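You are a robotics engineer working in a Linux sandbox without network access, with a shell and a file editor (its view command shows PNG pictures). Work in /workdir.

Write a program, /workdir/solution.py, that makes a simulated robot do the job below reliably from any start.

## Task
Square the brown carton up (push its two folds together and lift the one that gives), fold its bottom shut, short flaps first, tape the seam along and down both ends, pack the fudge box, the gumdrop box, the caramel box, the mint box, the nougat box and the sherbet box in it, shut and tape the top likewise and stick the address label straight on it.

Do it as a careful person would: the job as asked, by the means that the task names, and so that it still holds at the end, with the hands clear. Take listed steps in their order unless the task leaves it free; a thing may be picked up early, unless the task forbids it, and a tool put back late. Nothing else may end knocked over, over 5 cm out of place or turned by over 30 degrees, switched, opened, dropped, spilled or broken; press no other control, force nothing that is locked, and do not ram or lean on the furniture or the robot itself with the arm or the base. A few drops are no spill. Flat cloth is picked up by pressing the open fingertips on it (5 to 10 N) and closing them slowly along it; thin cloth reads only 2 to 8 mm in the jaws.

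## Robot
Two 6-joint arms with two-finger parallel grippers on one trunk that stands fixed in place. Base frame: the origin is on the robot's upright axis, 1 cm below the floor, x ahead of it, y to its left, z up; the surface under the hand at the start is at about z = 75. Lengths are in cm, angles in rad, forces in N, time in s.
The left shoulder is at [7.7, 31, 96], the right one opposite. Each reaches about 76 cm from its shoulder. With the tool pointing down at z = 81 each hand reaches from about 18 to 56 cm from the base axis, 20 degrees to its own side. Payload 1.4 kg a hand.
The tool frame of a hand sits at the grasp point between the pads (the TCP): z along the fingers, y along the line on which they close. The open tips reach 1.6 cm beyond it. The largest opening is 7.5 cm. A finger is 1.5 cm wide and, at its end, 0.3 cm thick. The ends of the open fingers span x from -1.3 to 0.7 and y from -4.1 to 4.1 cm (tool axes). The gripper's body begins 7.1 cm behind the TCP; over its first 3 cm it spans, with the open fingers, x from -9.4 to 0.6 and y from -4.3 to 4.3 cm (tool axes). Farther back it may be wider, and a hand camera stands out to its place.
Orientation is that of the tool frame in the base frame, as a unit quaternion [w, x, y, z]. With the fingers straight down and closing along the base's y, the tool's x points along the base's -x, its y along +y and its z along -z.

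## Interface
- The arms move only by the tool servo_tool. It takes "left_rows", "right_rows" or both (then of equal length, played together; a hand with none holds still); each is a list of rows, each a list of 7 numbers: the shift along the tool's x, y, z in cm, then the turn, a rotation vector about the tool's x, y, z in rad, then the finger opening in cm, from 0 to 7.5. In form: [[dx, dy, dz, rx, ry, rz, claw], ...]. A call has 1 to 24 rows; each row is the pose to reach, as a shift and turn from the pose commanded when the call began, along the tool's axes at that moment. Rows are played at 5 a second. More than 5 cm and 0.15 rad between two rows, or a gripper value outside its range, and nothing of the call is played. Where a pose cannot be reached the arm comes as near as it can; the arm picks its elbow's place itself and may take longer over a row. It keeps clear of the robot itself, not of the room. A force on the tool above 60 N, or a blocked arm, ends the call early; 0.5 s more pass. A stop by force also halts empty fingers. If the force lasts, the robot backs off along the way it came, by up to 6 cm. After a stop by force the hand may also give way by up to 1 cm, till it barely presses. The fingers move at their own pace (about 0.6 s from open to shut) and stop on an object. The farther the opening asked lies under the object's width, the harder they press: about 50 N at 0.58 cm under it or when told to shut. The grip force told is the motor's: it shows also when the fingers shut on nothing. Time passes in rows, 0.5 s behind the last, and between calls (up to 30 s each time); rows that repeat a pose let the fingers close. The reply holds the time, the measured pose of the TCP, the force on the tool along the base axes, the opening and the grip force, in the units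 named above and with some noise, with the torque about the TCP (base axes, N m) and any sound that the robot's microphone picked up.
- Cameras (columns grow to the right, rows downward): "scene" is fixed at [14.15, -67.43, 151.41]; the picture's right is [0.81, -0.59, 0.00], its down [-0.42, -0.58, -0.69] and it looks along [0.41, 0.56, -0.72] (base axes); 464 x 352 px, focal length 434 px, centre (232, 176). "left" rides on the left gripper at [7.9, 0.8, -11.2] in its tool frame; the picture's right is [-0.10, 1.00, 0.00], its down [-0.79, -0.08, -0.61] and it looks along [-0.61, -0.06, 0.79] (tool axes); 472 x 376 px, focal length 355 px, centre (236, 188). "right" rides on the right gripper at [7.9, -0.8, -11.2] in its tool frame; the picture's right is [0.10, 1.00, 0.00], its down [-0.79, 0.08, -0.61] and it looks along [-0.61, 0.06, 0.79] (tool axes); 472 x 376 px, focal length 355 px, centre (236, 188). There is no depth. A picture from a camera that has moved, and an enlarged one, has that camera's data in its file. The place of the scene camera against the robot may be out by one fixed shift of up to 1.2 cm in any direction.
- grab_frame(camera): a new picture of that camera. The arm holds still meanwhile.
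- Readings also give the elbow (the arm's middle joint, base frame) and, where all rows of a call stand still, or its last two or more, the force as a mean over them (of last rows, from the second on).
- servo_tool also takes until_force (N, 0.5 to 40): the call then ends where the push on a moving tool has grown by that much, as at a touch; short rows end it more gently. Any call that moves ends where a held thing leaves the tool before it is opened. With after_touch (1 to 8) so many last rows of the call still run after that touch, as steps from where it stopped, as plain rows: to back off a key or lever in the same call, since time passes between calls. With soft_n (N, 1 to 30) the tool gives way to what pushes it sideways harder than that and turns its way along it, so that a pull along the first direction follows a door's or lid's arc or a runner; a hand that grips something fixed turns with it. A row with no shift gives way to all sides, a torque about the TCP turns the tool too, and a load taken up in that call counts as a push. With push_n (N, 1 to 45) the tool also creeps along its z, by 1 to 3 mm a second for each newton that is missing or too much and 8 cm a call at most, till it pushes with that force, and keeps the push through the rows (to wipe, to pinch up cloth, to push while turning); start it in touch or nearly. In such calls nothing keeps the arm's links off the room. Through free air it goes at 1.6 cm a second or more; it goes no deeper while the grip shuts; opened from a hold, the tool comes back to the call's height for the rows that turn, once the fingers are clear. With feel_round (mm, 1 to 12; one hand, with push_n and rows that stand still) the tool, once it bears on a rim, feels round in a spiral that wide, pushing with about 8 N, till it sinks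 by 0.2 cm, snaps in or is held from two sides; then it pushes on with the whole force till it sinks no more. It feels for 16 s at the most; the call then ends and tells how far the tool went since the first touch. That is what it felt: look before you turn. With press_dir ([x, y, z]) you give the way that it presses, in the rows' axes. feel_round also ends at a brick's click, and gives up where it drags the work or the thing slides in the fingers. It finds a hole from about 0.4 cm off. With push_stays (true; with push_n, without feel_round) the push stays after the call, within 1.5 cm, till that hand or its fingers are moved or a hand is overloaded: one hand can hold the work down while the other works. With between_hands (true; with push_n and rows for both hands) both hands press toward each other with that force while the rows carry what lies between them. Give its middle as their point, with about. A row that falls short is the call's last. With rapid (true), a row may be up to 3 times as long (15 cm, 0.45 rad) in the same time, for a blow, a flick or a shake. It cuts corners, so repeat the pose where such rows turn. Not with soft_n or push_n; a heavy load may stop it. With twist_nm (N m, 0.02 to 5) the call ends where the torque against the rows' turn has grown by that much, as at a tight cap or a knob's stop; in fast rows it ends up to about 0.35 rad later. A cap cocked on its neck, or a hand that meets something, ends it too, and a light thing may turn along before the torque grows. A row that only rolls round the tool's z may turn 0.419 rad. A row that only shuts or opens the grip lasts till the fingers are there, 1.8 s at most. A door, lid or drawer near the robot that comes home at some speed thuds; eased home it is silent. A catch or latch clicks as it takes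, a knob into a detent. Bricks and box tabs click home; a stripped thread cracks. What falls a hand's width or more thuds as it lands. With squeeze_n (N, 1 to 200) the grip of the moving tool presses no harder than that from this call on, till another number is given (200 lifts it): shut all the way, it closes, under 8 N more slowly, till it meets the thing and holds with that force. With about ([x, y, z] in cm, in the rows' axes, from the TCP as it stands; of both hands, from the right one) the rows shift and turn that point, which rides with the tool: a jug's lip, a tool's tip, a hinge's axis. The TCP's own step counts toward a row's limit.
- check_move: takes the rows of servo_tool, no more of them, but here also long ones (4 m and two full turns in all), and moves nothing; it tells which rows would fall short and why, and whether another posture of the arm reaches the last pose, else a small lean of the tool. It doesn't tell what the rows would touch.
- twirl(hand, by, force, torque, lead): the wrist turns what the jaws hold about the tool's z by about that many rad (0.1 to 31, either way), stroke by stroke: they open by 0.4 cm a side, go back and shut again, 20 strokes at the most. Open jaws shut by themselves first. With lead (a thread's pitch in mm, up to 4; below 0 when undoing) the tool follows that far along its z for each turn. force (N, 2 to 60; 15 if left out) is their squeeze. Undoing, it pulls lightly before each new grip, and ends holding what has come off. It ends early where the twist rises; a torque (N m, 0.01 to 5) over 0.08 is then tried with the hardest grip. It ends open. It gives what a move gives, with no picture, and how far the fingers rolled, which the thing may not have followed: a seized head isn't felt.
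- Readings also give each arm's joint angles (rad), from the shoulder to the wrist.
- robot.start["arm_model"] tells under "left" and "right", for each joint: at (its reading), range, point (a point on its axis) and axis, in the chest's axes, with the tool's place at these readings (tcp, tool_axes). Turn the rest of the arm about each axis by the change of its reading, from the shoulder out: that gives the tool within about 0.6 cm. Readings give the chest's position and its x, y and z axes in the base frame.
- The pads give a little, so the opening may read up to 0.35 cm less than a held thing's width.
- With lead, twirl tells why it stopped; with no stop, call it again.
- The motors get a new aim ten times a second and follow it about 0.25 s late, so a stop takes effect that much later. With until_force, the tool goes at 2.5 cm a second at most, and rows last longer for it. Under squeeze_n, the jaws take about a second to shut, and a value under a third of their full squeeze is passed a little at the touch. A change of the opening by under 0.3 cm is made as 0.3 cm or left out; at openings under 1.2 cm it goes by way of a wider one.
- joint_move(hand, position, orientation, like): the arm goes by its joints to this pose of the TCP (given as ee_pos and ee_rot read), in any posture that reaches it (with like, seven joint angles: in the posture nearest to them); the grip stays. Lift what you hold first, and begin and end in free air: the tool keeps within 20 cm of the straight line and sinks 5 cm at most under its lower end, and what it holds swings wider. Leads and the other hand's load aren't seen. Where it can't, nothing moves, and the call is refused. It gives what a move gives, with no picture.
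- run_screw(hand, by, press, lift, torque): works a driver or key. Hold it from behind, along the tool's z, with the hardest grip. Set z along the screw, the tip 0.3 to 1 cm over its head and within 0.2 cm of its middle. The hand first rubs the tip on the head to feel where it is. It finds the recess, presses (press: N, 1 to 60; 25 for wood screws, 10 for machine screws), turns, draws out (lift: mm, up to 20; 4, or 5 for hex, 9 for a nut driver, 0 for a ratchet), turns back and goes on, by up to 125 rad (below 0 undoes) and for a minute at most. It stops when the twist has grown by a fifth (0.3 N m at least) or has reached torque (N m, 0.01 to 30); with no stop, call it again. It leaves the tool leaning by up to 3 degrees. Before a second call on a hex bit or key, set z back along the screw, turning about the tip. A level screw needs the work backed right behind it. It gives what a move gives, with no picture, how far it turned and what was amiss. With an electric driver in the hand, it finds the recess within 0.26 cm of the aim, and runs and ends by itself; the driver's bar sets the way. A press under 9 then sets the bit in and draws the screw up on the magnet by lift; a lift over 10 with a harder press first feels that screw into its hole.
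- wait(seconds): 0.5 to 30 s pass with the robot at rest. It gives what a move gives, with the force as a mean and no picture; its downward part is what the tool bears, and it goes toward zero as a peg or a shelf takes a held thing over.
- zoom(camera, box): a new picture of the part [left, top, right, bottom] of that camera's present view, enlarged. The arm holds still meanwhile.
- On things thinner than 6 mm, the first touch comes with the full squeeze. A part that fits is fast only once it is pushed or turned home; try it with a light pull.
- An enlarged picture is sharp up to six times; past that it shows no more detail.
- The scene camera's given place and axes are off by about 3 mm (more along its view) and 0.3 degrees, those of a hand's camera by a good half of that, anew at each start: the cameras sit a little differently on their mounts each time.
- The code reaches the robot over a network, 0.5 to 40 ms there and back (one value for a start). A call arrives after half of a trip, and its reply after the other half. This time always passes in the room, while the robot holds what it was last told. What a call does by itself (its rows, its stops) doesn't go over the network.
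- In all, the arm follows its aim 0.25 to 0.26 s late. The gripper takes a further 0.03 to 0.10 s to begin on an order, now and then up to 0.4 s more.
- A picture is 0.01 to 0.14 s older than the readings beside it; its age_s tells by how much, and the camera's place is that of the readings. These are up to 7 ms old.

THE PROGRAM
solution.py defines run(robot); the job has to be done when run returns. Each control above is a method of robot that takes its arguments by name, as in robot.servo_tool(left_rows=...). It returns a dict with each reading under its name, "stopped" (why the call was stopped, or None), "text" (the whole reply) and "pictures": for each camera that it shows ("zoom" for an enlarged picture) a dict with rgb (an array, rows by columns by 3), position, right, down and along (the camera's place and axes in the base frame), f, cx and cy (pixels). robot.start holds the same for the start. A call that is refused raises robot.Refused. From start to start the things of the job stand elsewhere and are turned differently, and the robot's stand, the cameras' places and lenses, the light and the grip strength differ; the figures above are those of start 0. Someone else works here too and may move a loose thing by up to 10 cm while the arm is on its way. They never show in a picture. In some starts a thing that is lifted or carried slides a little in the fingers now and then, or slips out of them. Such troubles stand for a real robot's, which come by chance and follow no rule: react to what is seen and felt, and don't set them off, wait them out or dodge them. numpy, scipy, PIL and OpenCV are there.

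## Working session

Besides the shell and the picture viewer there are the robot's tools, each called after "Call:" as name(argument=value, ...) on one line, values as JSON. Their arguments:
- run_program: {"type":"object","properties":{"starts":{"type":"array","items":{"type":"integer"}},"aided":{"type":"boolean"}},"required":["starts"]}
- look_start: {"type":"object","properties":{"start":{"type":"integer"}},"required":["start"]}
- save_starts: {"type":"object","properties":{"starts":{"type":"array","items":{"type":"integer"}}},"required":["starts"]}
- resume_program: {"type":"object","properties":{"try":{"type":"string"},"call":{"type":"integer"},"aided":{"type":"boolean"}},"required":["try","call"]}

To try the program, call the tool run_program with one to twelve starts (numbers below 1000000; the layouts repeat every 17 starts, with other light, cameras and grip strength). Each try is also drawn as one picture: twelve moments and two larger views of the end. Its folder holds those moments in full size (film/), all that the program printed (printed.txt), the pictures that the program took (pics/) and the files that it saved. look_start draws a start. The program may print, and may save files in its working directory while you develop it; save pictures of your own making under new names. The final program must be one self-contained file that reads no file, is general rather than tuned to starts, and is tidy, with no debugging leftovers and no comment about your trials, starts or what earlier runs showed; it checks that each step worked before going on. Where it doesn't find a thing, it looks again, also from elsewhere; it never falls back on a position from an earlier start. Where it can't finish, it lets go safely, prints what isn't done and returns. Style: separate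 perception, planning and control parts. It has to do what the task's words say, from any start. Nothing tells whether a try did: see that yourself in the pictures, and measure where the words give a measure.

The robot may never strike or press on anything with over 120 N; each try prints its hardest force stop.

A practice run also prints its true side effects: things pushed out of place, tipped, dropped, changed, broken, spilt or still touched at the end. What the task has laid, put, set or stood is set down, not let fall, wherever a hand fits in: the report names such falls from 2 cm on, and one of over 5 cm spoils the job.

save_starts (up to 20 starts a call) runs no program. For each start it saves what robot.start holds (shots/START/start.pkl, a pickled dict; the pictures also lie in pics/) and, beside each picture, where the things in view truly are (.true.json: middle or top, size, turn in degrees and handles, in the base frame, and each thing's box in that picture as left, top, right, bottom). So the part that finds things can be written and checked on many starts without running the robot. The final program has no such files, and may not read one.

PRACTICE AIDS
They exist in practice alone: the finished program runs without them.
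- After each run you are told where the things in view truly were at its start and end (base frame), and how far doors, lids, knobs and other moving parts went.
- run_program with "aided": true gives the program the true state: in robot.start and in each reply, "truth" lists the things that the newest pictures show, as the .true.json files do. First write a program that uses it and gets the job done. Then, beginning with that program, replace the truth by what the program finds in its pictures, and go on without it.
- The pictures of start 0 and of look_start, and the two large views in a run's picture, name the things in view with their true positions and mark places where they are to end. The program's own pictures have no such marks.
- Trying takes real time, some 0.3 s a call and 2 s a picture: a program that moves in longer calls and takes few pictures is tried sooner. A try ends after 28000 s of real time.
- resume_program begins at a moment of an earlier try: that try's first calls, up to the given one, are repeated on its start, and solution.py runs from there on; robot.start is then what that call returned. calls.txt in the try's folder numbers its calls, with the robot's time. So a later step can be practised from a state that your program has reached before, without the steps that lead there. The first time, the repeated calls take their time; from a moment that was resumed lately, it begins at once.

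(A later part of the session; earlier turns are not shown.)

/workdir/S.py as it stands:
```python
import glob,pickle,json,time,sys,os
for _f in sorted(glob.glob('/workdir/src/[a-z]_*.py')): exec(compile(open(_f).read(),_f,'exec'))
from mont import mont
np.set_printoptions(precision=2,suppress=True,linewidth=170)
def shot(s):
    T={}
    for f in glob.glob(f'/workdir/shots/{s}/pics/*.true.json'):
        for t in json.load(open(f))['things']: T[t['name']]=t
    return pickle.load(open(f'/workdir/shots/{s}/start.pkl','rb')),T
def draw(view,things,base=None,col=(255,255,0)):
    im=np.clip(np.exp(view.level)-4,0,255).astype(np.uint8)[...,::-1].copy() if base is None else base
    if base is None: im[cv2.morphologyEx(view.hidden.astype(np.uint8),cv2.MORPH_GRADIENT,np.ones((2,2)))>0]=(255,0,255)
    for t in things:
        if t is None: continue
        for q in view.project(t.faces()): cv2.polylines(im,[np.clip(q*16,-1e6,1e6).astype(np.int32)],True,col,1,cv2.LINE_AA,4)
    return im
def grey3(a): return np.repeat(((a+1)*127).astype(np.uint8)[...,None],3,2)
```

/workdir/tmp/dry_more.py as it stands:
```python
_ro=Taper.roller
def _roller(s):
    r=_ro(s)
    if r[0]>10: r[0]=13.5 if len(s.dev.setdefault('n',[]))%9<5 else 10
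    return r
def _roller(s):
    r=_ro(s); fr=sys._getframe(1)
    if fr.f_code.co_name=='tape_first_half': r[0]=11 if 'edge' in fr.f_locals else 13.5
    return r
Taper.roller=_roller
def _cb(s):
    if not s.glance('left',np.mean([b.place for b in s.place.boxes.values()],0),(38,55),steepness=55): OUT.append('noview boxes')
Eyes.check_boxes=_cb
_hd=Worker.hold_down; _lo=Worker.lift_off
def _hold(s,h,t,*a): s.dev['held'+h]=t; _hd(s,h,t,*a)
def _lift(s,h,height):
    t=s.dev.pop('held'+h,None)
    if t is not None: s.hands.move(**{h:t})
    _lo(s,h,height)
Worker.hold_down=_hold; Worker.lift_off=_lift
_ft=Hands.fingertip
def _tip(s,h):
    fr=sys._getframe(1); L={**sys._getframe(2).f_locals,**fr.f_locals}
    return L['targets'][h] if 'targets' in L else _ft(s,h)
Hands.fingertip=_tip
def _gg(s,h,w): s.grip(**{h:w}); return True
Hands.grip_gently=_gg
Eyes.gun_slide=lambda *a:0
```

```bash
cd /workdir && ./show BoxHandler box_grasps rate_picks rate_hands plan_transfer awkwardness plan_nudge plan_box_nudge plan_drag
```

```text
# j_job.py
class BoxHandler(Worker):
    """Moves the boxes of sweets."""
    BEAR = 3.5      # how hard a fingertip presses on a box: it is of thin card

    def room_round(self, box):
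        """The light carton gets a wide berth, as a mere brush would shift it or bend a flap."""
        carton = self.place.carton
        return self.room(box, carton).plus(carton.blocks(), spare=0 if carton.lying else 1.8)

    def take_box(self, name, hand, pick):
        hands, box = self.hands, self.place.boxes[name]
        hands.travel(OTHER[hand], REST[OTHER[hand]], self.room())
        hands.grip(**{hand: OPEN})
        hands.travel(hand, shift(z=6) @ pick, self.room())
        if not self.eyes.still_there(self.eyes.view(hand), box, lambda view: like_box(view, name, box.place)):
            raise Trouble(f'the {name} box has been moved')
        if hands.lower(hand, pick, [4.8, 4.1, 3.6, 0]) > 1.3:
            raise Trouble(f'a finger has come down on the {name} box')
        if not hands.grip_gently(hand, box.width_in(pick)):
            raise Trouble(f'the fingers do not meet the {name} box')
        hands.move(**{hand: shift(z=6) @ pick}, step=1.2)
        if not -1 < hands.opening(hand) - box.size[1] < 1.4:
            hands.move(**{hand: pick}, step=1.2)
            raise Trouble(f'the {name} box is not well in the hand')

    @contextlib.contextmanager
    def carrying_box(self, name, hand, pick, load):
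        """After trouble on the way the box is put back or, if it has slipped out, expected under the hand."""
        hands, box = self.hands, self.place.boxes[name]
        self.take_box(name, hand, pick)
        hands.load[hand] = load
        try:
            yield
        except Trouble:
            with contextlib.suppress(Trouble):
                if hands.holds(hand):
                    hands.travel(hand, shift(z=5) @ pick, self.room(box), step=3)
                    hands.move(**{hand: pick}, step=1.2)
            x, y, _ = place_of(hands.tool(hand))
            self.place.boxes[name] = replace(box, x=x, y=y, table=self.place.table)
            self.eyes.fallen.append(self.place.boxes[name])
            raise
        finally:
            hands.load[hand] = None

    def move_box(self, name, hand, goals, merits):
        hands, place, box = self.hands, self.place, self.place.boxes[name]
        room = self.room_round(box)
        index, pick, put = plan_transfer(hands.arm[hand], box, goals, merits, room, room, OPEN, neat=False)
        with self.carrying_box(name, hand, pick, box_load(box, inverse(put) @ goals[index])):
            hands.travel(hand, shift(z=5) @ put, self.room(box), step=3)
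            if hands.lower(hand, put, [3.5, 0]) > 1.5:
                raise Trouble(f'something lies where the {name} box is to go')
        place.boxes[name] = replace(box.moved_to(goals[index]), table=goals[index][2, 3])
        hands.grip(**{hand: OPEN})
        hands.move(**{hand: shift(z=5) @ put})

    def nudge_box(self, name):
        self.place.boxes[name] = self.nudge(*plan_box_nudge(self.hands.arm, self.place.boxes[name], self.place))

    def drag_box(self, name):
        hands, box = self.hands, self.place.boxes[name]
        hand, goal, (hover, *tools, clear) = plan_drag(hands.arm, box, self.place)
        hands.travel(OTHER[hand], REST[OTHER[hand]], self.room())
        hands.grip(**{hand: 0})
        hands.travel(hand, hover, self.room())
        tools = pose(place_of(hover - hands.tool(hand))) @ np.array(tools)
        hands.move(**{hand: [tools[0], hands.pressing(hand, tools[0], -self.BEAR * UP)]}, step=0.8)
        self.place.boxes[name] = goal
        hands.move(**{hand: hands.pressing(hand, tools[1:], self.BEAR * (0.4 * unit(goal.place - box.place) - UP))}, step=0.8)
        hands.move(**{hand: [tools[-1], clear]}, step=1.2)

    def fetch_box(self, name, busy):
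        """Bring a box to where the left hand reaches it well or, failing that, a stage nearer.

        The easiest way is taken; one that has been tried on this box before counts for less.
        """
        arms, place, box = self.hands.arm, self.place, self.eyes.look_at_box(name)
        ways = {'left': lambda: self.move_box(name, 'left', *free_spots(arms['left'], box, place, busy, self.packing_room(box))),
                'right': lambda: self.move_box(name, 'right', *handover_spots(box, place.carton)),
                'drag': lambda: self.drag_box(name),
                'nudge': lambda: self.nudge_box(name)}
        ease = {**rate_hands(arms, box, place, self.room_round(box)), 'drag': 0.03, 'nudge': -0.4}
        for way in sorted(ease, key=lambda way: 0.07 * self.tried[name, way] - ease[way]):
            self.tried[name, way] += 1
            with contextlib.suppress(NoWay):
                return ways[way]()
            self.tried[name, way] -= 1
        raise NoWay(f'there is no way to get at the {name} box')

    def packing_room(self, box):
        """The room in which the box will be picked up for packing."""
        return self.room(box, self.place.carton).plus(self.packing_spot.blocks(), spare=3.5)

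    def lies_well(self, name, busy):
        box = self.place.boxes[name]
        grasps, comfort = rate_picks(self.hands.arm['left'], box, self.packing_room(box), neat=False)
        steep = grasps[:, 2, 2] < -cos(50)
        return distance_to([box], busy).min() > 0 and box.table < self.place.table + CARD and (comfort[steep] > 0.05).any()

    def gather_boxes(self):
        """Take the boxes off the ground that the carton will need, and bring them within the left hand's reach."""
        place, goal = self.place, plan_squaring_spot(self.place, self.spot)
        ways = [place.carton.moved_to(blend(place.carton.frame, goal.frame, part)) for part in (0, 0.3, 0.6, 1)]
        busy = busy_ground(*((way, (-21, 21), (-14.5, 14.5)) for way in ways[1:]), *((way, (-25, -21), (-5, 3)) for way in ways),
                           (goal, (-25, 5), (-16, 16)), (self.spot, (-21, 19), (-14, 14)),
                           (plan_rolling_spot(place, self.spot), (-14, 14), (-26, 11)), self.packing_area())
        for name in 2 * sorted(BOXES, key=lambda name: norm(place.boxes[name].place - place_of(self.hands.arm['left'].base))):
            self.until(lambda: self.lies_well(name, busy), lambda: self.fetch_box(name, busy), self.eyes.check_boxes, tries=14)

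    def packing_area(self):
        return self.packing_spot, (-20, 19), (-14, 11)
# g_plans.py
def box_grasps(box, along, pitch, flip, roll=0, skew=0):
    """Tool poses in the box's frame, with the fingertips just over the table and the pads about `along` the box."""
    up = max(0.2, box.size[2] - 3.2) + 0.9 * np.abs(sin(pitch)) + 4 * np.abs(sin(roll))
    tip = shift(along, 0, up) @ rot_z(flip + skew) @ shift(-1.2 * sin(pitch)) @ rot_x(roll) @ rot_y(180 + pitch)
    return tip @ pose(-FINGERTIP)
# g_plans.py
def rate_picks(arm, box, room, neat):
    """The grasps that can be had, as tool poses in the box's frame, and the comfort of each."""
    along, pitch, flip = grid(np.linspace(-1, 1, 7) * (box.size[0] / 2 - 1.7), np.arange(-78, 79, 6), [0, 180])
    roll, skew = grid([0], [0, -6, 6]) if neat else grid([0, -9, 9, -18, 18], [0, -7, 7, -14, 14, -21, 21])
    grasps = box_grasps(box, along[:, None], pitch[:, None], flip[:, None], roll, skew)
    fits = ((np.abs(along)[:, None] + box.size[1] / 2 * np.abs(sin(skew)) < box.size[0] / 2 - 1.6)
            & (box.size[1] + np.abs(sin(skew)) + 1.2 < OPEN * cos(skew) * cos(roll))
            & (OPEN * np.abs(sin(roll)) + 1.1 < box.size[2]))
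    comfort = np.full(fits.shape, -np.inf)
    comfort[fits] = rate_paths(arm, from_above(box.frame @ grasps[fits], 5), room.plus(grasped=box.blocks()), OPEN, 0)
    comfort -= 0.022 * np.abs(roll) + 0.001 * skew ** 2
    usable = np.flatnonzero(np.isfinite(comfort).any(1))
    return grasps[usable, comfort[usable].argmax(1)], (comfort.max(1) - 0.03 * along ** 2 - 0.001 * np.abs(pitch))[usable]
# g_plans.py
def rate_hands(arms, box, place, room):
    """How easily each hand takes the box. The right one can only pass it on, by way of the flat carton's top."""
    relay = place.carton.lying and box.table < place.table + CARD
    return {hand: rate_picks(arms[hand], box, room, False)[1].max(initial=-1) - 0.25 * (hand == 'right') for hand in HANDS[:1 + relay]}
# g_plans.py
def plan_transfer(arm, box, goals, merits, room, goal_room, release, neat):
    """The index of the best goal frame, and the poses at which to take the box and to set it down there."""
    grasps, comfort = rate_picks(arm, box, room, neat)
    puts = goals[:, None] @ grasps
    ease = rate_paths(arm, from_above(puts.reshape(-1, 4, 4), 5), goal_room, release, 0).reshape(puts.shape[:2])
    goal, grasp = np.unravel_index(best_of(ease + merits[:, None] + comfort, 'move the box'), ease.shape)
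    return goal, box.frame @ grasps[grasp], puts[goal, grasp]
# g_plans.py
def awkwardness(box, shoulder):
    """A box is easiest to grip at mid reach, away from the robot's pedestal, and if it points at the shoulder."""
    away = [box.x - shoulder[0], box.y - shoulder[1]]
    return np.abs(np.hypot(*away) - 40) + np.maximum(0, 32 - box.x) + 8 * np.abs(sin(box.yaw - bearing(away)))
# g_plans.py
def plan_nudge(arms, thing, place, lengths, merit):
    """The push that leaves a thing with the most merit: the hand, the thing afterwards, and the poses of the fingertip.

    The first pose is above the thing, and so is the last.
    """
    room, others, options = room_of(place, thing), place.things(thing), []
    inside = lambda stage: place.inside_edges(apply(stage.frame, stage.footing[0]))
    space = min(0.8, distance_to(others, thing.ground()).min() - 0.1)
    for spot, far in itertools.product(thing.push_spots(), lengths):
        way = [thing.pushed(spot, part * far) for part in np.linspace(0, 1, 4)]
        if distance_to(others, np.vstack([stage.ground() for stage in way])).min() > space and inside(way[-1]) > min(4, inside(thing)):
            options.append((merit(way[-1]), spot, way))
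    for _, spot, way in sorted(options, key=lambda option: -option[0]):
        stages = [thing, thing, *way, way[-1]]
        frames = np.array([stage.frame for stage in stages]) @ spot @ shift([-1.5, -1.5, 0, 0, 0, 0, -1.5], 0, [4.5, 0, 0, 0, 0, 0, 4.5])
        for hand in HANDS:
            with contextlib.suppress(NoWay):
                return hand, way[-1], plan_touch(arms[hand], frames, [room.plus(stage.blocks()) for stage in stages], 0.5 * X, tip_lead)
    raise NoWay(f'there is no way to push the {type(thing).__name__.lower()} within reach')
# g_plans.py
def plan_box_nudge(arms, box, place):
    room, shoulder = room_of(place, box), place_of(arms['left'].base)
    return plan_nudge(arms, box, place, (3, 5, 7.5),
                      lambda goal: max(rate_hands(arms, goal, place, room).values()) - 0.02 * awkwardness(goal, shoulder))
# g_plans.py
def plan_drag(arms, box, place):
    """A fingertip on a box's top draws it to a handier place: the hand, the box afterwards, and the fingertip's poses.

    The first pose is above the box, and so is the last.
    """
    room, shoulder, limits = room_of(place, box), place_of(arms['left'].base), np.outer(box.size[:2], (-0.5, 0.5))
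    heading, far = grid(np.arange(0, 360, 10), np.arange(3, 28, 3))
    stages = [replace(box, x=box.x + part * far * cos(heading), y=box.y + part * far * sin(heading)) for part in np.linspace(0, 1, 9)]
    first, *spaces = (distance_to(place.things(box), stage.patch(*limits)).min(1) for stage in stages)
    gain = awkwardness(box, shoulder) - awkwardness(stages[-1], shoulder)
    usable = np.flatnonzero((np.min(spaces, 0) > np.minimum(first, 1.2)) & (gain > 2))
    for index in usable[np.argsort(-(gain + 2 * np.minimum(spaces[-1], 3))[usable])]:
        way = [box.moved_to(stage.frame[index]) for stage in stages[::2]]
        tops = [pose(stage.point(0, 0, box.size[2])) for stage in way]
        frames, rooms = [shift(z=4) @ tops[0], *tops, shift(z=4) @ tops[-1]], [room.plus(stage.blocks()) for stage in (box, *way, way[-1])]
        for hand in HANDS:
            with contextlib.suppress(NoWay):
                return hand, way[-1], plan_touch(arms[hand], frames, rooms, -UP)
    raise NoWay('there is no way to draw the box nearer')
```

```bash
cd /workdir && cat dev.json && wc -l src/*.py
```

```text
{}
   163 src/a_geometry.py
   145 src/b_arm.py
   259 src/c_things.py
   233 src/d_vision.py
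   100 src/d_w_calib.py
   225 src/e_find.py
   174 src/f_planning.py
   505 src/g_plans.py
   200 src/h_control.py
   245 src/i_eyes.py
   936 src/j_job.py
   166 src/z_dev.py
  3351 total
```

```bash
cd /workdir && ./show drag_box nudge_box fetch_box gather_boxes plan_drag plan_box_nudge plan_nudge awkwardness
```

```text
# j_job.py
    def drag_box(self, name):
        hands, box = self.hands, self.place.boxes[name]
        hand, goal, (hover, *tools, clear) = plan_drag(hands.arm, box, self.place)
        hands.travel(OTHER[hand], REST[OTHER[hand]], self.room())
        hands.grip(**{hand: 0})
        hands.travel(hand, hover, self.room())
        tools = pose(place_of(hover - hands.tool(hand))) @ np.array(tools)
        hands.move(**{hand: [tools[0], hands.pressing(hand, tools[0], -self.BEAR * UP)]}, step=0.8)
        self.place.boxes[name] = goal
        hands.move(**{hand: hands.pressing(hand, tools[1:], self.BEAR * (0.4 * unit(goal.place - box.place) - UP))}, step=0.8)
        hands.move(**{hand: [tools[-1], clear]}, step=1.2)
# j_job.py
    def nudge_box(self, name):
        self.place.boxes[name] = self.nudge(*plan_box_nudge(self.hands.arm, self.place.boxes[name], self.place))
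# j_job.py
    def fetch_box(self, name, busy):
        """Bring a box to where the left hand reaches it well or, failing that, a stage nearer.

        The easiest way is taken; one that has been tried on this box before counts for less.
        """
        arms, place, box = self.hands.arm, self.place, self.eyes.look_at_box(name)
        ways = {'left': lambda: self.move_box(name, 'left', *free_spots(arms['left'], box, place, busy, self.packing_room(box))),
                'right': lambda: self.move_box(name, 'right', *handover_spots(box, place.carton)),
                'drag': lambda: self.drag_box(name),
                'nudge': lambda: self.nudge_box(name)}
        ease = {**rate_hands(arms, box, place, self.room_round(box)), 'drag': 0.03, 'nudge': -0.4}
        for way in sorted(ease, key=lambda way: 0.07 * self.tried[name, way] - ease[way]):
            self.tried[name, way] += 1
            with contextlib.suppress(NoWay):
                return ways[way]()
            self.tried[name, way] -= 1
        raise NoWay(f'there is no way to get at the {name} box')
# j_job.py
    def gather_boxes(self):
        """Take the boxes off the ground that the carton will need, and bring them within the left hand's reach."""
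        place, goal = self.place, plan_squaring_spot(self.place, self.spot)
        ways = [place.carton.moved_to(blend(place.carton.frame, goal.frame, part)) for part in (0, 0.3, 0.6, 1)]
        busy = busy_ground(*((way, (-21, 21), (-14.5, 14.5)) for way in ways[1:]), *((way, (-25, -21), (-5, 3)) for way in ways),
                           (goal, (-25, 5), (-16, 16)), (self.spot, (-21, 19), (-14, 14)),
                           (plan_rolling_spot(place, self.spot), (-14, 14), (-26, 11)), self.packing_area())
        for name in 2 * sorted(BOXES, key=lambda name: norm(place.boxes[name].place - place_of(self.hands.arm['left'].base))):
            self.until(lambda: self.lies_well(name, busy), lambda: self.fetch_box(name, busy), self.eyes.check_boxes, tries=14)
# g_plans.py
def plan_drag(arms, box, place):
    """A fingertip on a box's top draws it to a handier place: the hand, the box afterwards, and the fingertip's poses.

    The first pose is above the box, and so is the last.
    """
    room, shoulder, limits = room_of(place, box), place_of(arms['left'].base), np.outer(box.size[:2], (-0.5, 0.5))
    heading, far = grid(np.arange(0, 360, 10), np.arange(3, 28, 3))
    stages = [replace(box, x=box.x + part * far * cos(heading), y=box.y + part * far * sin(heading)) for part in np.linspace(0, 1, 9)]
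    first, *spaces = (distance_to(place.things(box), stage.patch(*limits)).min(1) for stage in stages)
    gain = awkwardness(box, shoulder) - awkwardness(stages[-1], shoulder)
    usable = np.flatnonzero((np.min(spaces, 0) > np.minimum(first, 1.2)) & (gain > 2))
    for index in usable[np.argsort(-(gain + 2 * np.minimum(spaces[-1], 3))[usable])]:
        way = [box.moved_to(stage.frame[index]) for stage in stages[::2]]
        tops = [pose(stage.point(0, 0, box.size[2])) for stage in way]
        frames, rooms = [shift(z=4) @ tops[0], *tops, shift(z=4) @ tops[-1]], [room.plus(stage.blocks()) for stage in (box, *way, way[-1])]
        for hand in HANDS:
            with contextlib.suppress(NoWay):
                return hand, way[-1], plan_touch(arms[hand], frames, rooms, -UP)
    raise NoWay('there is no way to draw the box nearer')
# g_plans.py
def plan_box_nudge(arms, box, place):
    room, shoulder = room_of(place, box), place_of(arms['left'].base)
    return plan_nudge(arms, box, place, (3, 5, 7.5),
                      lambda goal: max(rate_hands(arms, goal, place, room).values()) - 0.02 * awkwardness(goal, shoulder))
# g_plans.py
def plan_nudge(arms, thing, place, lengths, merit):
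    """The push that leaves a thing with the most merit: the hand, the thing afterwards, and the poses of the fingertip.

    The first pose is above the thing, and so is the last.
    """
    room, others, options = room_of(place, thing), place.things(thing), []
    inside = lambda stage: place.inside_edges(apply(stage.frame, stage.footing[0]))
    space = min(0.8, distance_to(others, thing.ground()).min() - 0.1)
    for spot, far in itertools.product(thing.push_spots(), lengths):
        way = [thing.pushed(spot, part * far) for part in np.linspace(0, 1, 4)]
        if distance_to(others, np.vstack([stage.ground() for stage in way])).min() > space and inside(way[-1]) > min(4, inside(thing)):
            options.append((merit(way[-1]), spot, way))
    for _, spot, way in sorted(options, key=lambda option: -option[0]):
        stages = [thing, thing, *way, way[-1]]
        frames = np.array([stage.frame for stage in stages]) @ spot @ shift([-1.5, -1.5, 0, 0, 0, 0, -1.5], 0, [4.5, 0, 0, 0, 0, 0, 4.5])
        for hand in HANDS:
            with contextlib.suppress(NoWay):
                return hand, way[-1], plan_touch(arms[hand], frames, [room.plus(stage.blocks()) for stage in stages], 0.5 * X, tip_lead)
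    raise NoWay(f'there is no way to push the {type(thing).__name__.lower()} within reach')
# g_plans.py
def awkwardness(box, shoulder):
    """A box is easiest to grip at mid reach, away from the robot's pedestal, and if it points at the shoulder."""
    away = [box.x - shoulder[0], box.y - shoulder[1]]
    return np.abs(np.hypot(*away) - 40) + np.maximum(0, 32 - box.x) + 8 * np.abs(sin(box.yaw - bearing(away)))
```

```bash
cd /workdir && ./show plan_touch nudge rate_hands lies_well until Box tip_lead; sed -n '/^#1/,/^#2/p' runs/108_start133/log.txt | grep -v "let_go\|draw_back\|sync" | cut -c1-170 | head -70
```

```text
# f_planning.py
def plan_touch(arm, frames, rooms, force, quality=tip_grip, least=0.):
    """Poses in which a shut fingertip rides with the frames and can exert the force at their origin.

    The force is given in the frames' axes; the touch has at least the given quality.
    """
    worth = quality(ATTITUDES, force)
    paths = np.array(frames) @ fingertip_at(np.zeros(3), ATTITUDES[worth > least])[:, None]
    comfort = rate_paths(arm, paths, rooms, 0, 4)
    alive = np.isfinite(comfort)
    aims = arm.straining(paths[alive], (frames[0][:3, :3] @ force, FINGERTIP))
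    strain = joint_margin(aims).min(1) + 0.05
    if isinstance(rooms, Room) and rooms.balls:
        strain = np.minimum(strain, 0.1 * rooms.apart(*arm.balls(aims[:, 0], 0)).min(1) - 0.1)
    comfort[alive] = np.where(strain > 0, np.minimum(comfort[alive], strain), -np.inf)
    return paths[best_of(comfort + (np.minimum(worth, 0.1) + 0.1 * worth)[worth > least], 'put a fingertip there')]
# j_job.py
    def nudge(self, hand, goal, tools):
        """Push a thing to its goal, as planned; gives that goal."""
        hands = self.hands
        hands.travel(OTHER[hand], REST[OTHER[hand]], self.room())
        hands.grip(**{hand: 0})
        hands.travel(hand, tools[0], self.room())
        hands.lower(hand, tools[1], [2.5, 0])
        hands.move(**{hand: tools[2:]}, step=0.8)
        return goal
# g_plans.py
def rate_hands(arms, box, place, room):
    """How easily each hand takes the box. The right one can only pass it on, by way of the flat carton's top."""
    relay = place.carton.lying and box.table < place.table + CARD
    return {hand: rate_picks(arms[hand], box, room, False)[1].max(initial=-1) - 0.25 * (hand == 'right') for hand in HANDS[:1 + relay]}
# j_job.py
    def lies_well(self, name, busy):
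        box = self.place.boxes[name]
        grasps, comfort = rate_picks(self.hands.arm['left'], box, self.packing_room(box), neat=False)
        steep = grasps[:, 2, 2] < -cos(50)
        return distance_to([box], busy).min() > 0 and box.table < self.place.table + CARD and (comfort[steep] > 0.05).any()
# j_job.py
    def until(self, done, act, look=lambda: None, tries=3):
        """Act and look until the check is met; after trouble, let go and begin again from what is then seen."""
        trouble = None
        for _ in range(tries):
            if done():
                return
            try:
                act()
            except Trouble as caught:
                trouble = caught
                print(f'Trying again: {trouble}')
                self.let_go()
            look()
        if not done():
            raise trouble or Trouble('it did not work in several tries')
# c_things.py
class Box(Thing):
    """A box of sweets, with x along its longer side on the table."""
    shape: tuple = (7.5, 5., 3.)

    size = property(lambda self: np.multiply.outer(self.scale, self.shape))
    middle = property(lambda self: self.frame @ shift(z=self.size[..., 2] / 2))
    footing = property(lambda self: (np.zeros(3), self.size[0] / 2))     # middle and radius of where it rubs on the table

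    def blocks(self):
        return [Block(self.middle, self.size / 2)]

    def push_spots(self):
        """In the middle of each side, and near the ends of the long ones."""
        length, width, height = self.size
        side, depth, end = np.transpose([(0, length, 0), (180, length, 0), *itertools.product((90, 270), [width], (-1, 0, 1))])
        return rot_z(side) @ shift(-depth / 2 - 0.5, end * (length / 2 - 1), max(1, height - 1.6))

    def width_in(self, tool):
        """The opening at which both pads meet the box, which is wider if they are askew."""
        square = abs(tool[:3, 1] @ self.middle[:3, 1])
        return (self.size[1] + 1.5 * np.sqrt(max(0, 1 - square ** 2))) / square

    def faces(self):
        return self.blocks()[0].faces()
# b_arm.py
def tip_lead(attitude, way):
    """Above 0 if it does not trail so much that the finger's flank would ride up on the thing."""
    return attitude[..., :3, 2] @ unit(way) + 0.15
#1 lay the tape g @83 2s
   88 mint (39.8,26.1,-3) [6.5 4.2 2. ] (array([-0.3,  0.2, -0.1]), 1, [4.2, 6.6, 2.1])
   93 . lower:4 | l tip -37.2 -7.7 5.4 lag 0.1 0.3 0.2 F 1 1 2 g7.5/0
   94 . lower:4 | l tip -37.3 -7.7 4.8 lag 0.2 0.6 0.4 F -1 -3 2 g7.5/0
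   95 . lower:4 | l tip -37.0 -7.0 4.7 lag 0.1 0.1 0.1 F -2 -1 2 g7.5/0
   96 . lower:4 | l tip -37.1 -7.6 0.8 lag 0.1 0.3 0.2 F -0 1 2 g7.5/0
   113 gripped [(4.16, 4.6), (5.97, 0.2)]
   114 . take_box:11 | l tip -37.1 -7.5 6.7 lag 0.0 0.1 0.1 F 0 -1 -3 g4.2/4
   116 . lower:4 | l tip -61.1 0.8 4.3 lag 0.0 0.0 0.0 F -0 -2 1 g4.2/4
   117 . lower:4 | l tip -61.0 0.4 0.9 lag -0.1 0.4 0.0 F 1 -3 5 g4.2/4
   119 . move_box:10 | l tip -61.1 1.0 6.3 lag 0.0 -0.2 -0.4 F -0 1 -1 g7.5/0
   127 fudge (53.7,23.4,-37) [7.4 4.8 3.1] (array([-0.2,  0.3, -0. ]), 0, [4.9, 7.5, 3.2])
   130 . lower:4 | l tip -33.4 5.9 5.4 lag 0.0 0.2 0.1 F 0 1 2 g7.5/0
   131 . lower:4 | l tip -33.4 5.9 4.5 lag 0.1 0.5 0.5 F -1 -1 1 g7.5/0
   132 . lower:4 | l tip -33.3 6.5 4.8 lag 0.1 0.0 0.1 F -1 -3 0 g7.5/0
   133 . lower:4 | l tip -33.3 6.0 0.6 lag 0.1 0.2 0.3 F 1 -2 2 g7.5/0
   150 gripped [(4.75, 4.4), (5.97, 0.0)]
   151 . take_box:11 | l tip -33.5 5.8 6.2 lag 0.2 0.4 0.6 F -0 -1 -2 g4.8/4
   153 . lower:4 | l tip -61.5 -11.9 3.8 lag -0.2 0.7 0.5 F -0 0 0 g4.8/5
   154 . lower:4 | l tip -61.6 -11.5 0.7 lag -0.3 0.9 0.6 F 2 -2 1 g4.8/4
   156 . move_box:10 | l tip -61.8 -11.4 5.8 lag 0.1 0.1 -0.0 F 0 0 -1 g7.5/0
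   164 nougat (68.5,15.7,87) [7.4 4.1 2.6] (array([-0. ,  0.3, -0.1]), 0, [4.1, 7.5, 2.6])
   168 . drag_box:7 | l tip -25.5 19.7 2.6 lag -0.8 -2.3 -3.4 F 0 -2 7 g0.0/39
   170 . drag_box:9 | l tip -28.1 -9.9 -0.1 lag 0.1 -0.0 -0.0 F 1 2 -1 g0.0/39
   171 . drag_box:10 | l tip -26.6 -7.0 6.7 lag -0.0 0.0 -0.1 F 0 2 -4 g0.0/39
   189 nougat (68.7,16.1,87) [7.2 4.  2.5] (array([ 0. ,  0.7, -0.1]), 0, [4.1, 7.5, 2.6])
   194 nougat (68.6,15.8,87) [7.4 4.1 2.6] (array([-0.1,  0.4, -0.1]), 0, [4.1, 7.5, 2.6])
   196 . drag_box:7 | l tip -25.5 19.8 2.6 lag -0.6 -2.0 -2.8 F -2 -6 6 g0.0/38
   198 . drag_box:9 | l tip -27.8 -9.7 0.4 lag 0.1 0.2 0.1 F 1 2 -1 g0.0/39
   199 . drag_box:10 | l tip -26.7 -7.0 6.8 lag -0.1 0.0 -0.2 F 0 -1 -2 g0.0/39
   217 nougat (65.4,15.9,84) [7.3 2.6 4.1] (array([ 0.2,  0.3, -0.1]), -6, [4.1, 7.5, 2.6])
   222 nougat (65.3,16.0,85) [7.4 2.6 4.1] (array([-0. ,  0.4, -0. ]), -5, [4.1, 7.5, 2.6])
   224 . drag_box:7 | l tip -25.9 16.4 3.9 lag -0.5 -1.7 -2.2 F 0 1 3 g0.0/39
   226 . drag_box:9 | l tip -27.8 -10.1 2.0 lag -0.0 0.1 0.1 F 0 2 -2 g0.0/39
   227 . drag_box:10 | l tip -26.9 -7.2 8.2 lag -0.1 -0.0 -0.1 F 0 -1 -1 g0.0/39
   245 nougat (61.8,16.1,86) [7.5 4.2 2.6] (array([-0.2,  0.2, -0.1]), 0, [4.1, 7.5, 2.6])
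   250 nougat (61.9,16.1,86) [7.4 4.1 2.6] (array([-0.1,  0.2, -0.1]), 0, [4.1, 7.5, 2.6])
   252 . drag_box:7 | l tip -26.2 13.2 2.4 lag -0.5 -1.5 -1.7 F -1 -0 4 g0.0/39
   254 . drag_box:9 | l tip -28.0 -10.4 0.8 lag 0.0 0.1 0.2 F -0 2 -1 g0.0/39
   255 . drag_box:10 | l tip -27.1 -7.7 6.6 lag -0.0 0.1 0.0 F 1 -0 -1 g0.0/39
   273 nougat (58.9,16.4,86) [7.3 4.  2.5] (array([ 0.3,  0.3, -0.8]), -31, [4.1, 7.5, 2.6])
   283 nougat (58.5,16.4,87) [7.3 2.5 4. ] (array([-0.1,  0.3, -0.1]), -30, [4.1, 7.5, 2.6])
   287 . lower:4 | l tip -26.0 9.9 6.8 lag 0.1 0.1 0.0 F 0 -0 2 g7.5/0
   288 . lower:4 | l tip -25.9 9.9 6.0 lag 0.1 0.1 0.1 F 0 1 2 g7.5/0
   289 . lower:4 | l tip -26.0 9.9 5.5 lag 0.2 0.1 0.2 F -1 -1 1 g7.5/0
   290 . lower:4 | l tip -25.9 10.0 2.1 lag 0.1 0.1 0.1 F 0 0 0 g7.5/0
   313 gripped [(2.62, 3.5), (5.97, 0.0)]
   314 . take_box:11 | l tip -26.1 9.6 7.4 lag 0.2 0.4 0.6 F 0 -0 -1 g2.6/3
   316 . lower:4 | l tip -53.4 4.5 5.2 lag 0.1 0.4 0.3 F -0 -0 2 g2.6/3
   317 . lower:4 | l tip -53.3 4.7 1.9 lag 0.2 0.5 0.3 F 0 -1 0 g2.6/3
   319 . move_box:10 | l tip -53.3 4.9 7.0 lag 0.0 -0.0 0.0 F -1 2 -2 g7.5/0
   328 sherbet (73.0,2.9,95) [6.8 4.5 2.8] (array([ 0.1,  0.3, -0.1]), -1, [4.5, 6.8, 2.8])
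   333 . drag_box:7 | l tip -12.6 24.0 3.1 lag -1.0 -2.5 -4.7 F -1 -4 5 g0.0/36
   335 . drag_box:9 | l tip -37.2 9.5 -0.1 lag -0.3 -0.3 -0.4 F 0 2 -1 g0.0/36
   336 . drag_box:10 | l tip -36.6 11.3 6.9 lag 0.1 0.1 -0.1 F 0 2 -2 g0.0/36
   354 sherbet (72.5,3.5,96) [6.9 4.6 2.9] (array([ 0.1,  0.4, -0.1]), 0, [4.5, 6.8, 2.8])
   360 sherbet (72.4,3.3,96) [6.8 4.5 2.8] (array([ 0. ,  0.2, -0.1]), 0, [4.5, 6.8, 2.8])
   364 . drag_box:7 | l tip -12.9 23.2 3.0 lag -1.2 -2.1 -4.2 F -3 -7 7 g0.0/36
   366 . drag_box:9 | l tip -37.8 8.9 -0.1 lag -0.1 -0.1 -0.1 F -0 1 -2 g0.0/36
   367 . drag_box:10 | l tip -37.0 10.8 6.8 lag 0.2 0.1 0.0 F -1 2 -2 g0.0/36
   385 sherbet (72.1,3.7,98) [6.9 4.6 2.9] (array([ 0. ,  0.3, -0.1]), 0, [4.5, 6.8, 2.8])
   391 sherbet (72.1,3.6,98) [6.8 4.5 2.8] (array([-0. ,  0.3, -0.1]), 0, [4.5, 6.8, 2.8])
   395 . drag_box:7 | l tip -13.2 23.0 3.0 lag -1.1 -2.2 -4.3 F -2 -2 5 g0.0/37
   397 . drag_box:9 | l tip -37.9 8.5 -0.2 lag -0.4 -0.2 -0.3 F 0 1 -0 g0.0/36
   398 . drag_box:10 | l tip -37.3 10.5 6.8 lag -0.0 0.1 0.0 F -1 1 -2 g0.0/36
   416 sherbet (71.8,3.9,97) [7.  4.6 2.9] (array([-0. ,  0.4, -0.1]), -1, [4.5, 6.8, 2.8])
   422 sherbet (71.8,3.8,98) [6.8 4.5 2.8] (array([ 0. ,  0.2, -0.1]), 0, [4.5, 6.8, 2.8])
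   426 . drag_box:7 | l tip -13.2 22.6 3.0 lag -1.3 -2.0 -4.1 F -0 -1 4 g0.0/36
   428 . drag_box:9 | l tip -38.4 8.1 -0.2 lag -0.1 0.0 -0.2 F 1 1 -1 g0.0/36
   429 . drag_box:10 | l tip -37.4 10.1 6.8 lag 0.0 0.2 0.1 F 0 2 -2 g0.0/36
```

```bash
cd /workdir && export PYTHONPATH=$PYTHONPATH:. OMP_NUM_THREADS=1 OPENBLAS_NUM_THREADS=1 && ./build && (time python dry.py) 2>&1 | tail -30
```

```text
0 (45,-17,-49) 21s real
1 (45,-18,-49) 21s real
2 (40,-5,-41) 21s real
3 (42,-6,-40) 19s real
4 (42,-6,-40) 21s real
5 (42,-6,-42) 23s real
6 (42,-6,-40) 20s real
7 (42,-6,-40) 20s real
8 (42,-6,-41) 22s real
9 (45,-10,-40) 21s real
10 (43,-12,-44) 22s real
11 (41,-6,-42) 21s real
12 (42,-6,-41) 23s real
13 (42,-6,-41) 24s real
14 (44,-11,-42) 20s real
15 (41,-6,-42) 19s real
16 (43,-6,-39) 20s real

real	3m7.549s
user	5m23.575s
sys	0m25.314s
```

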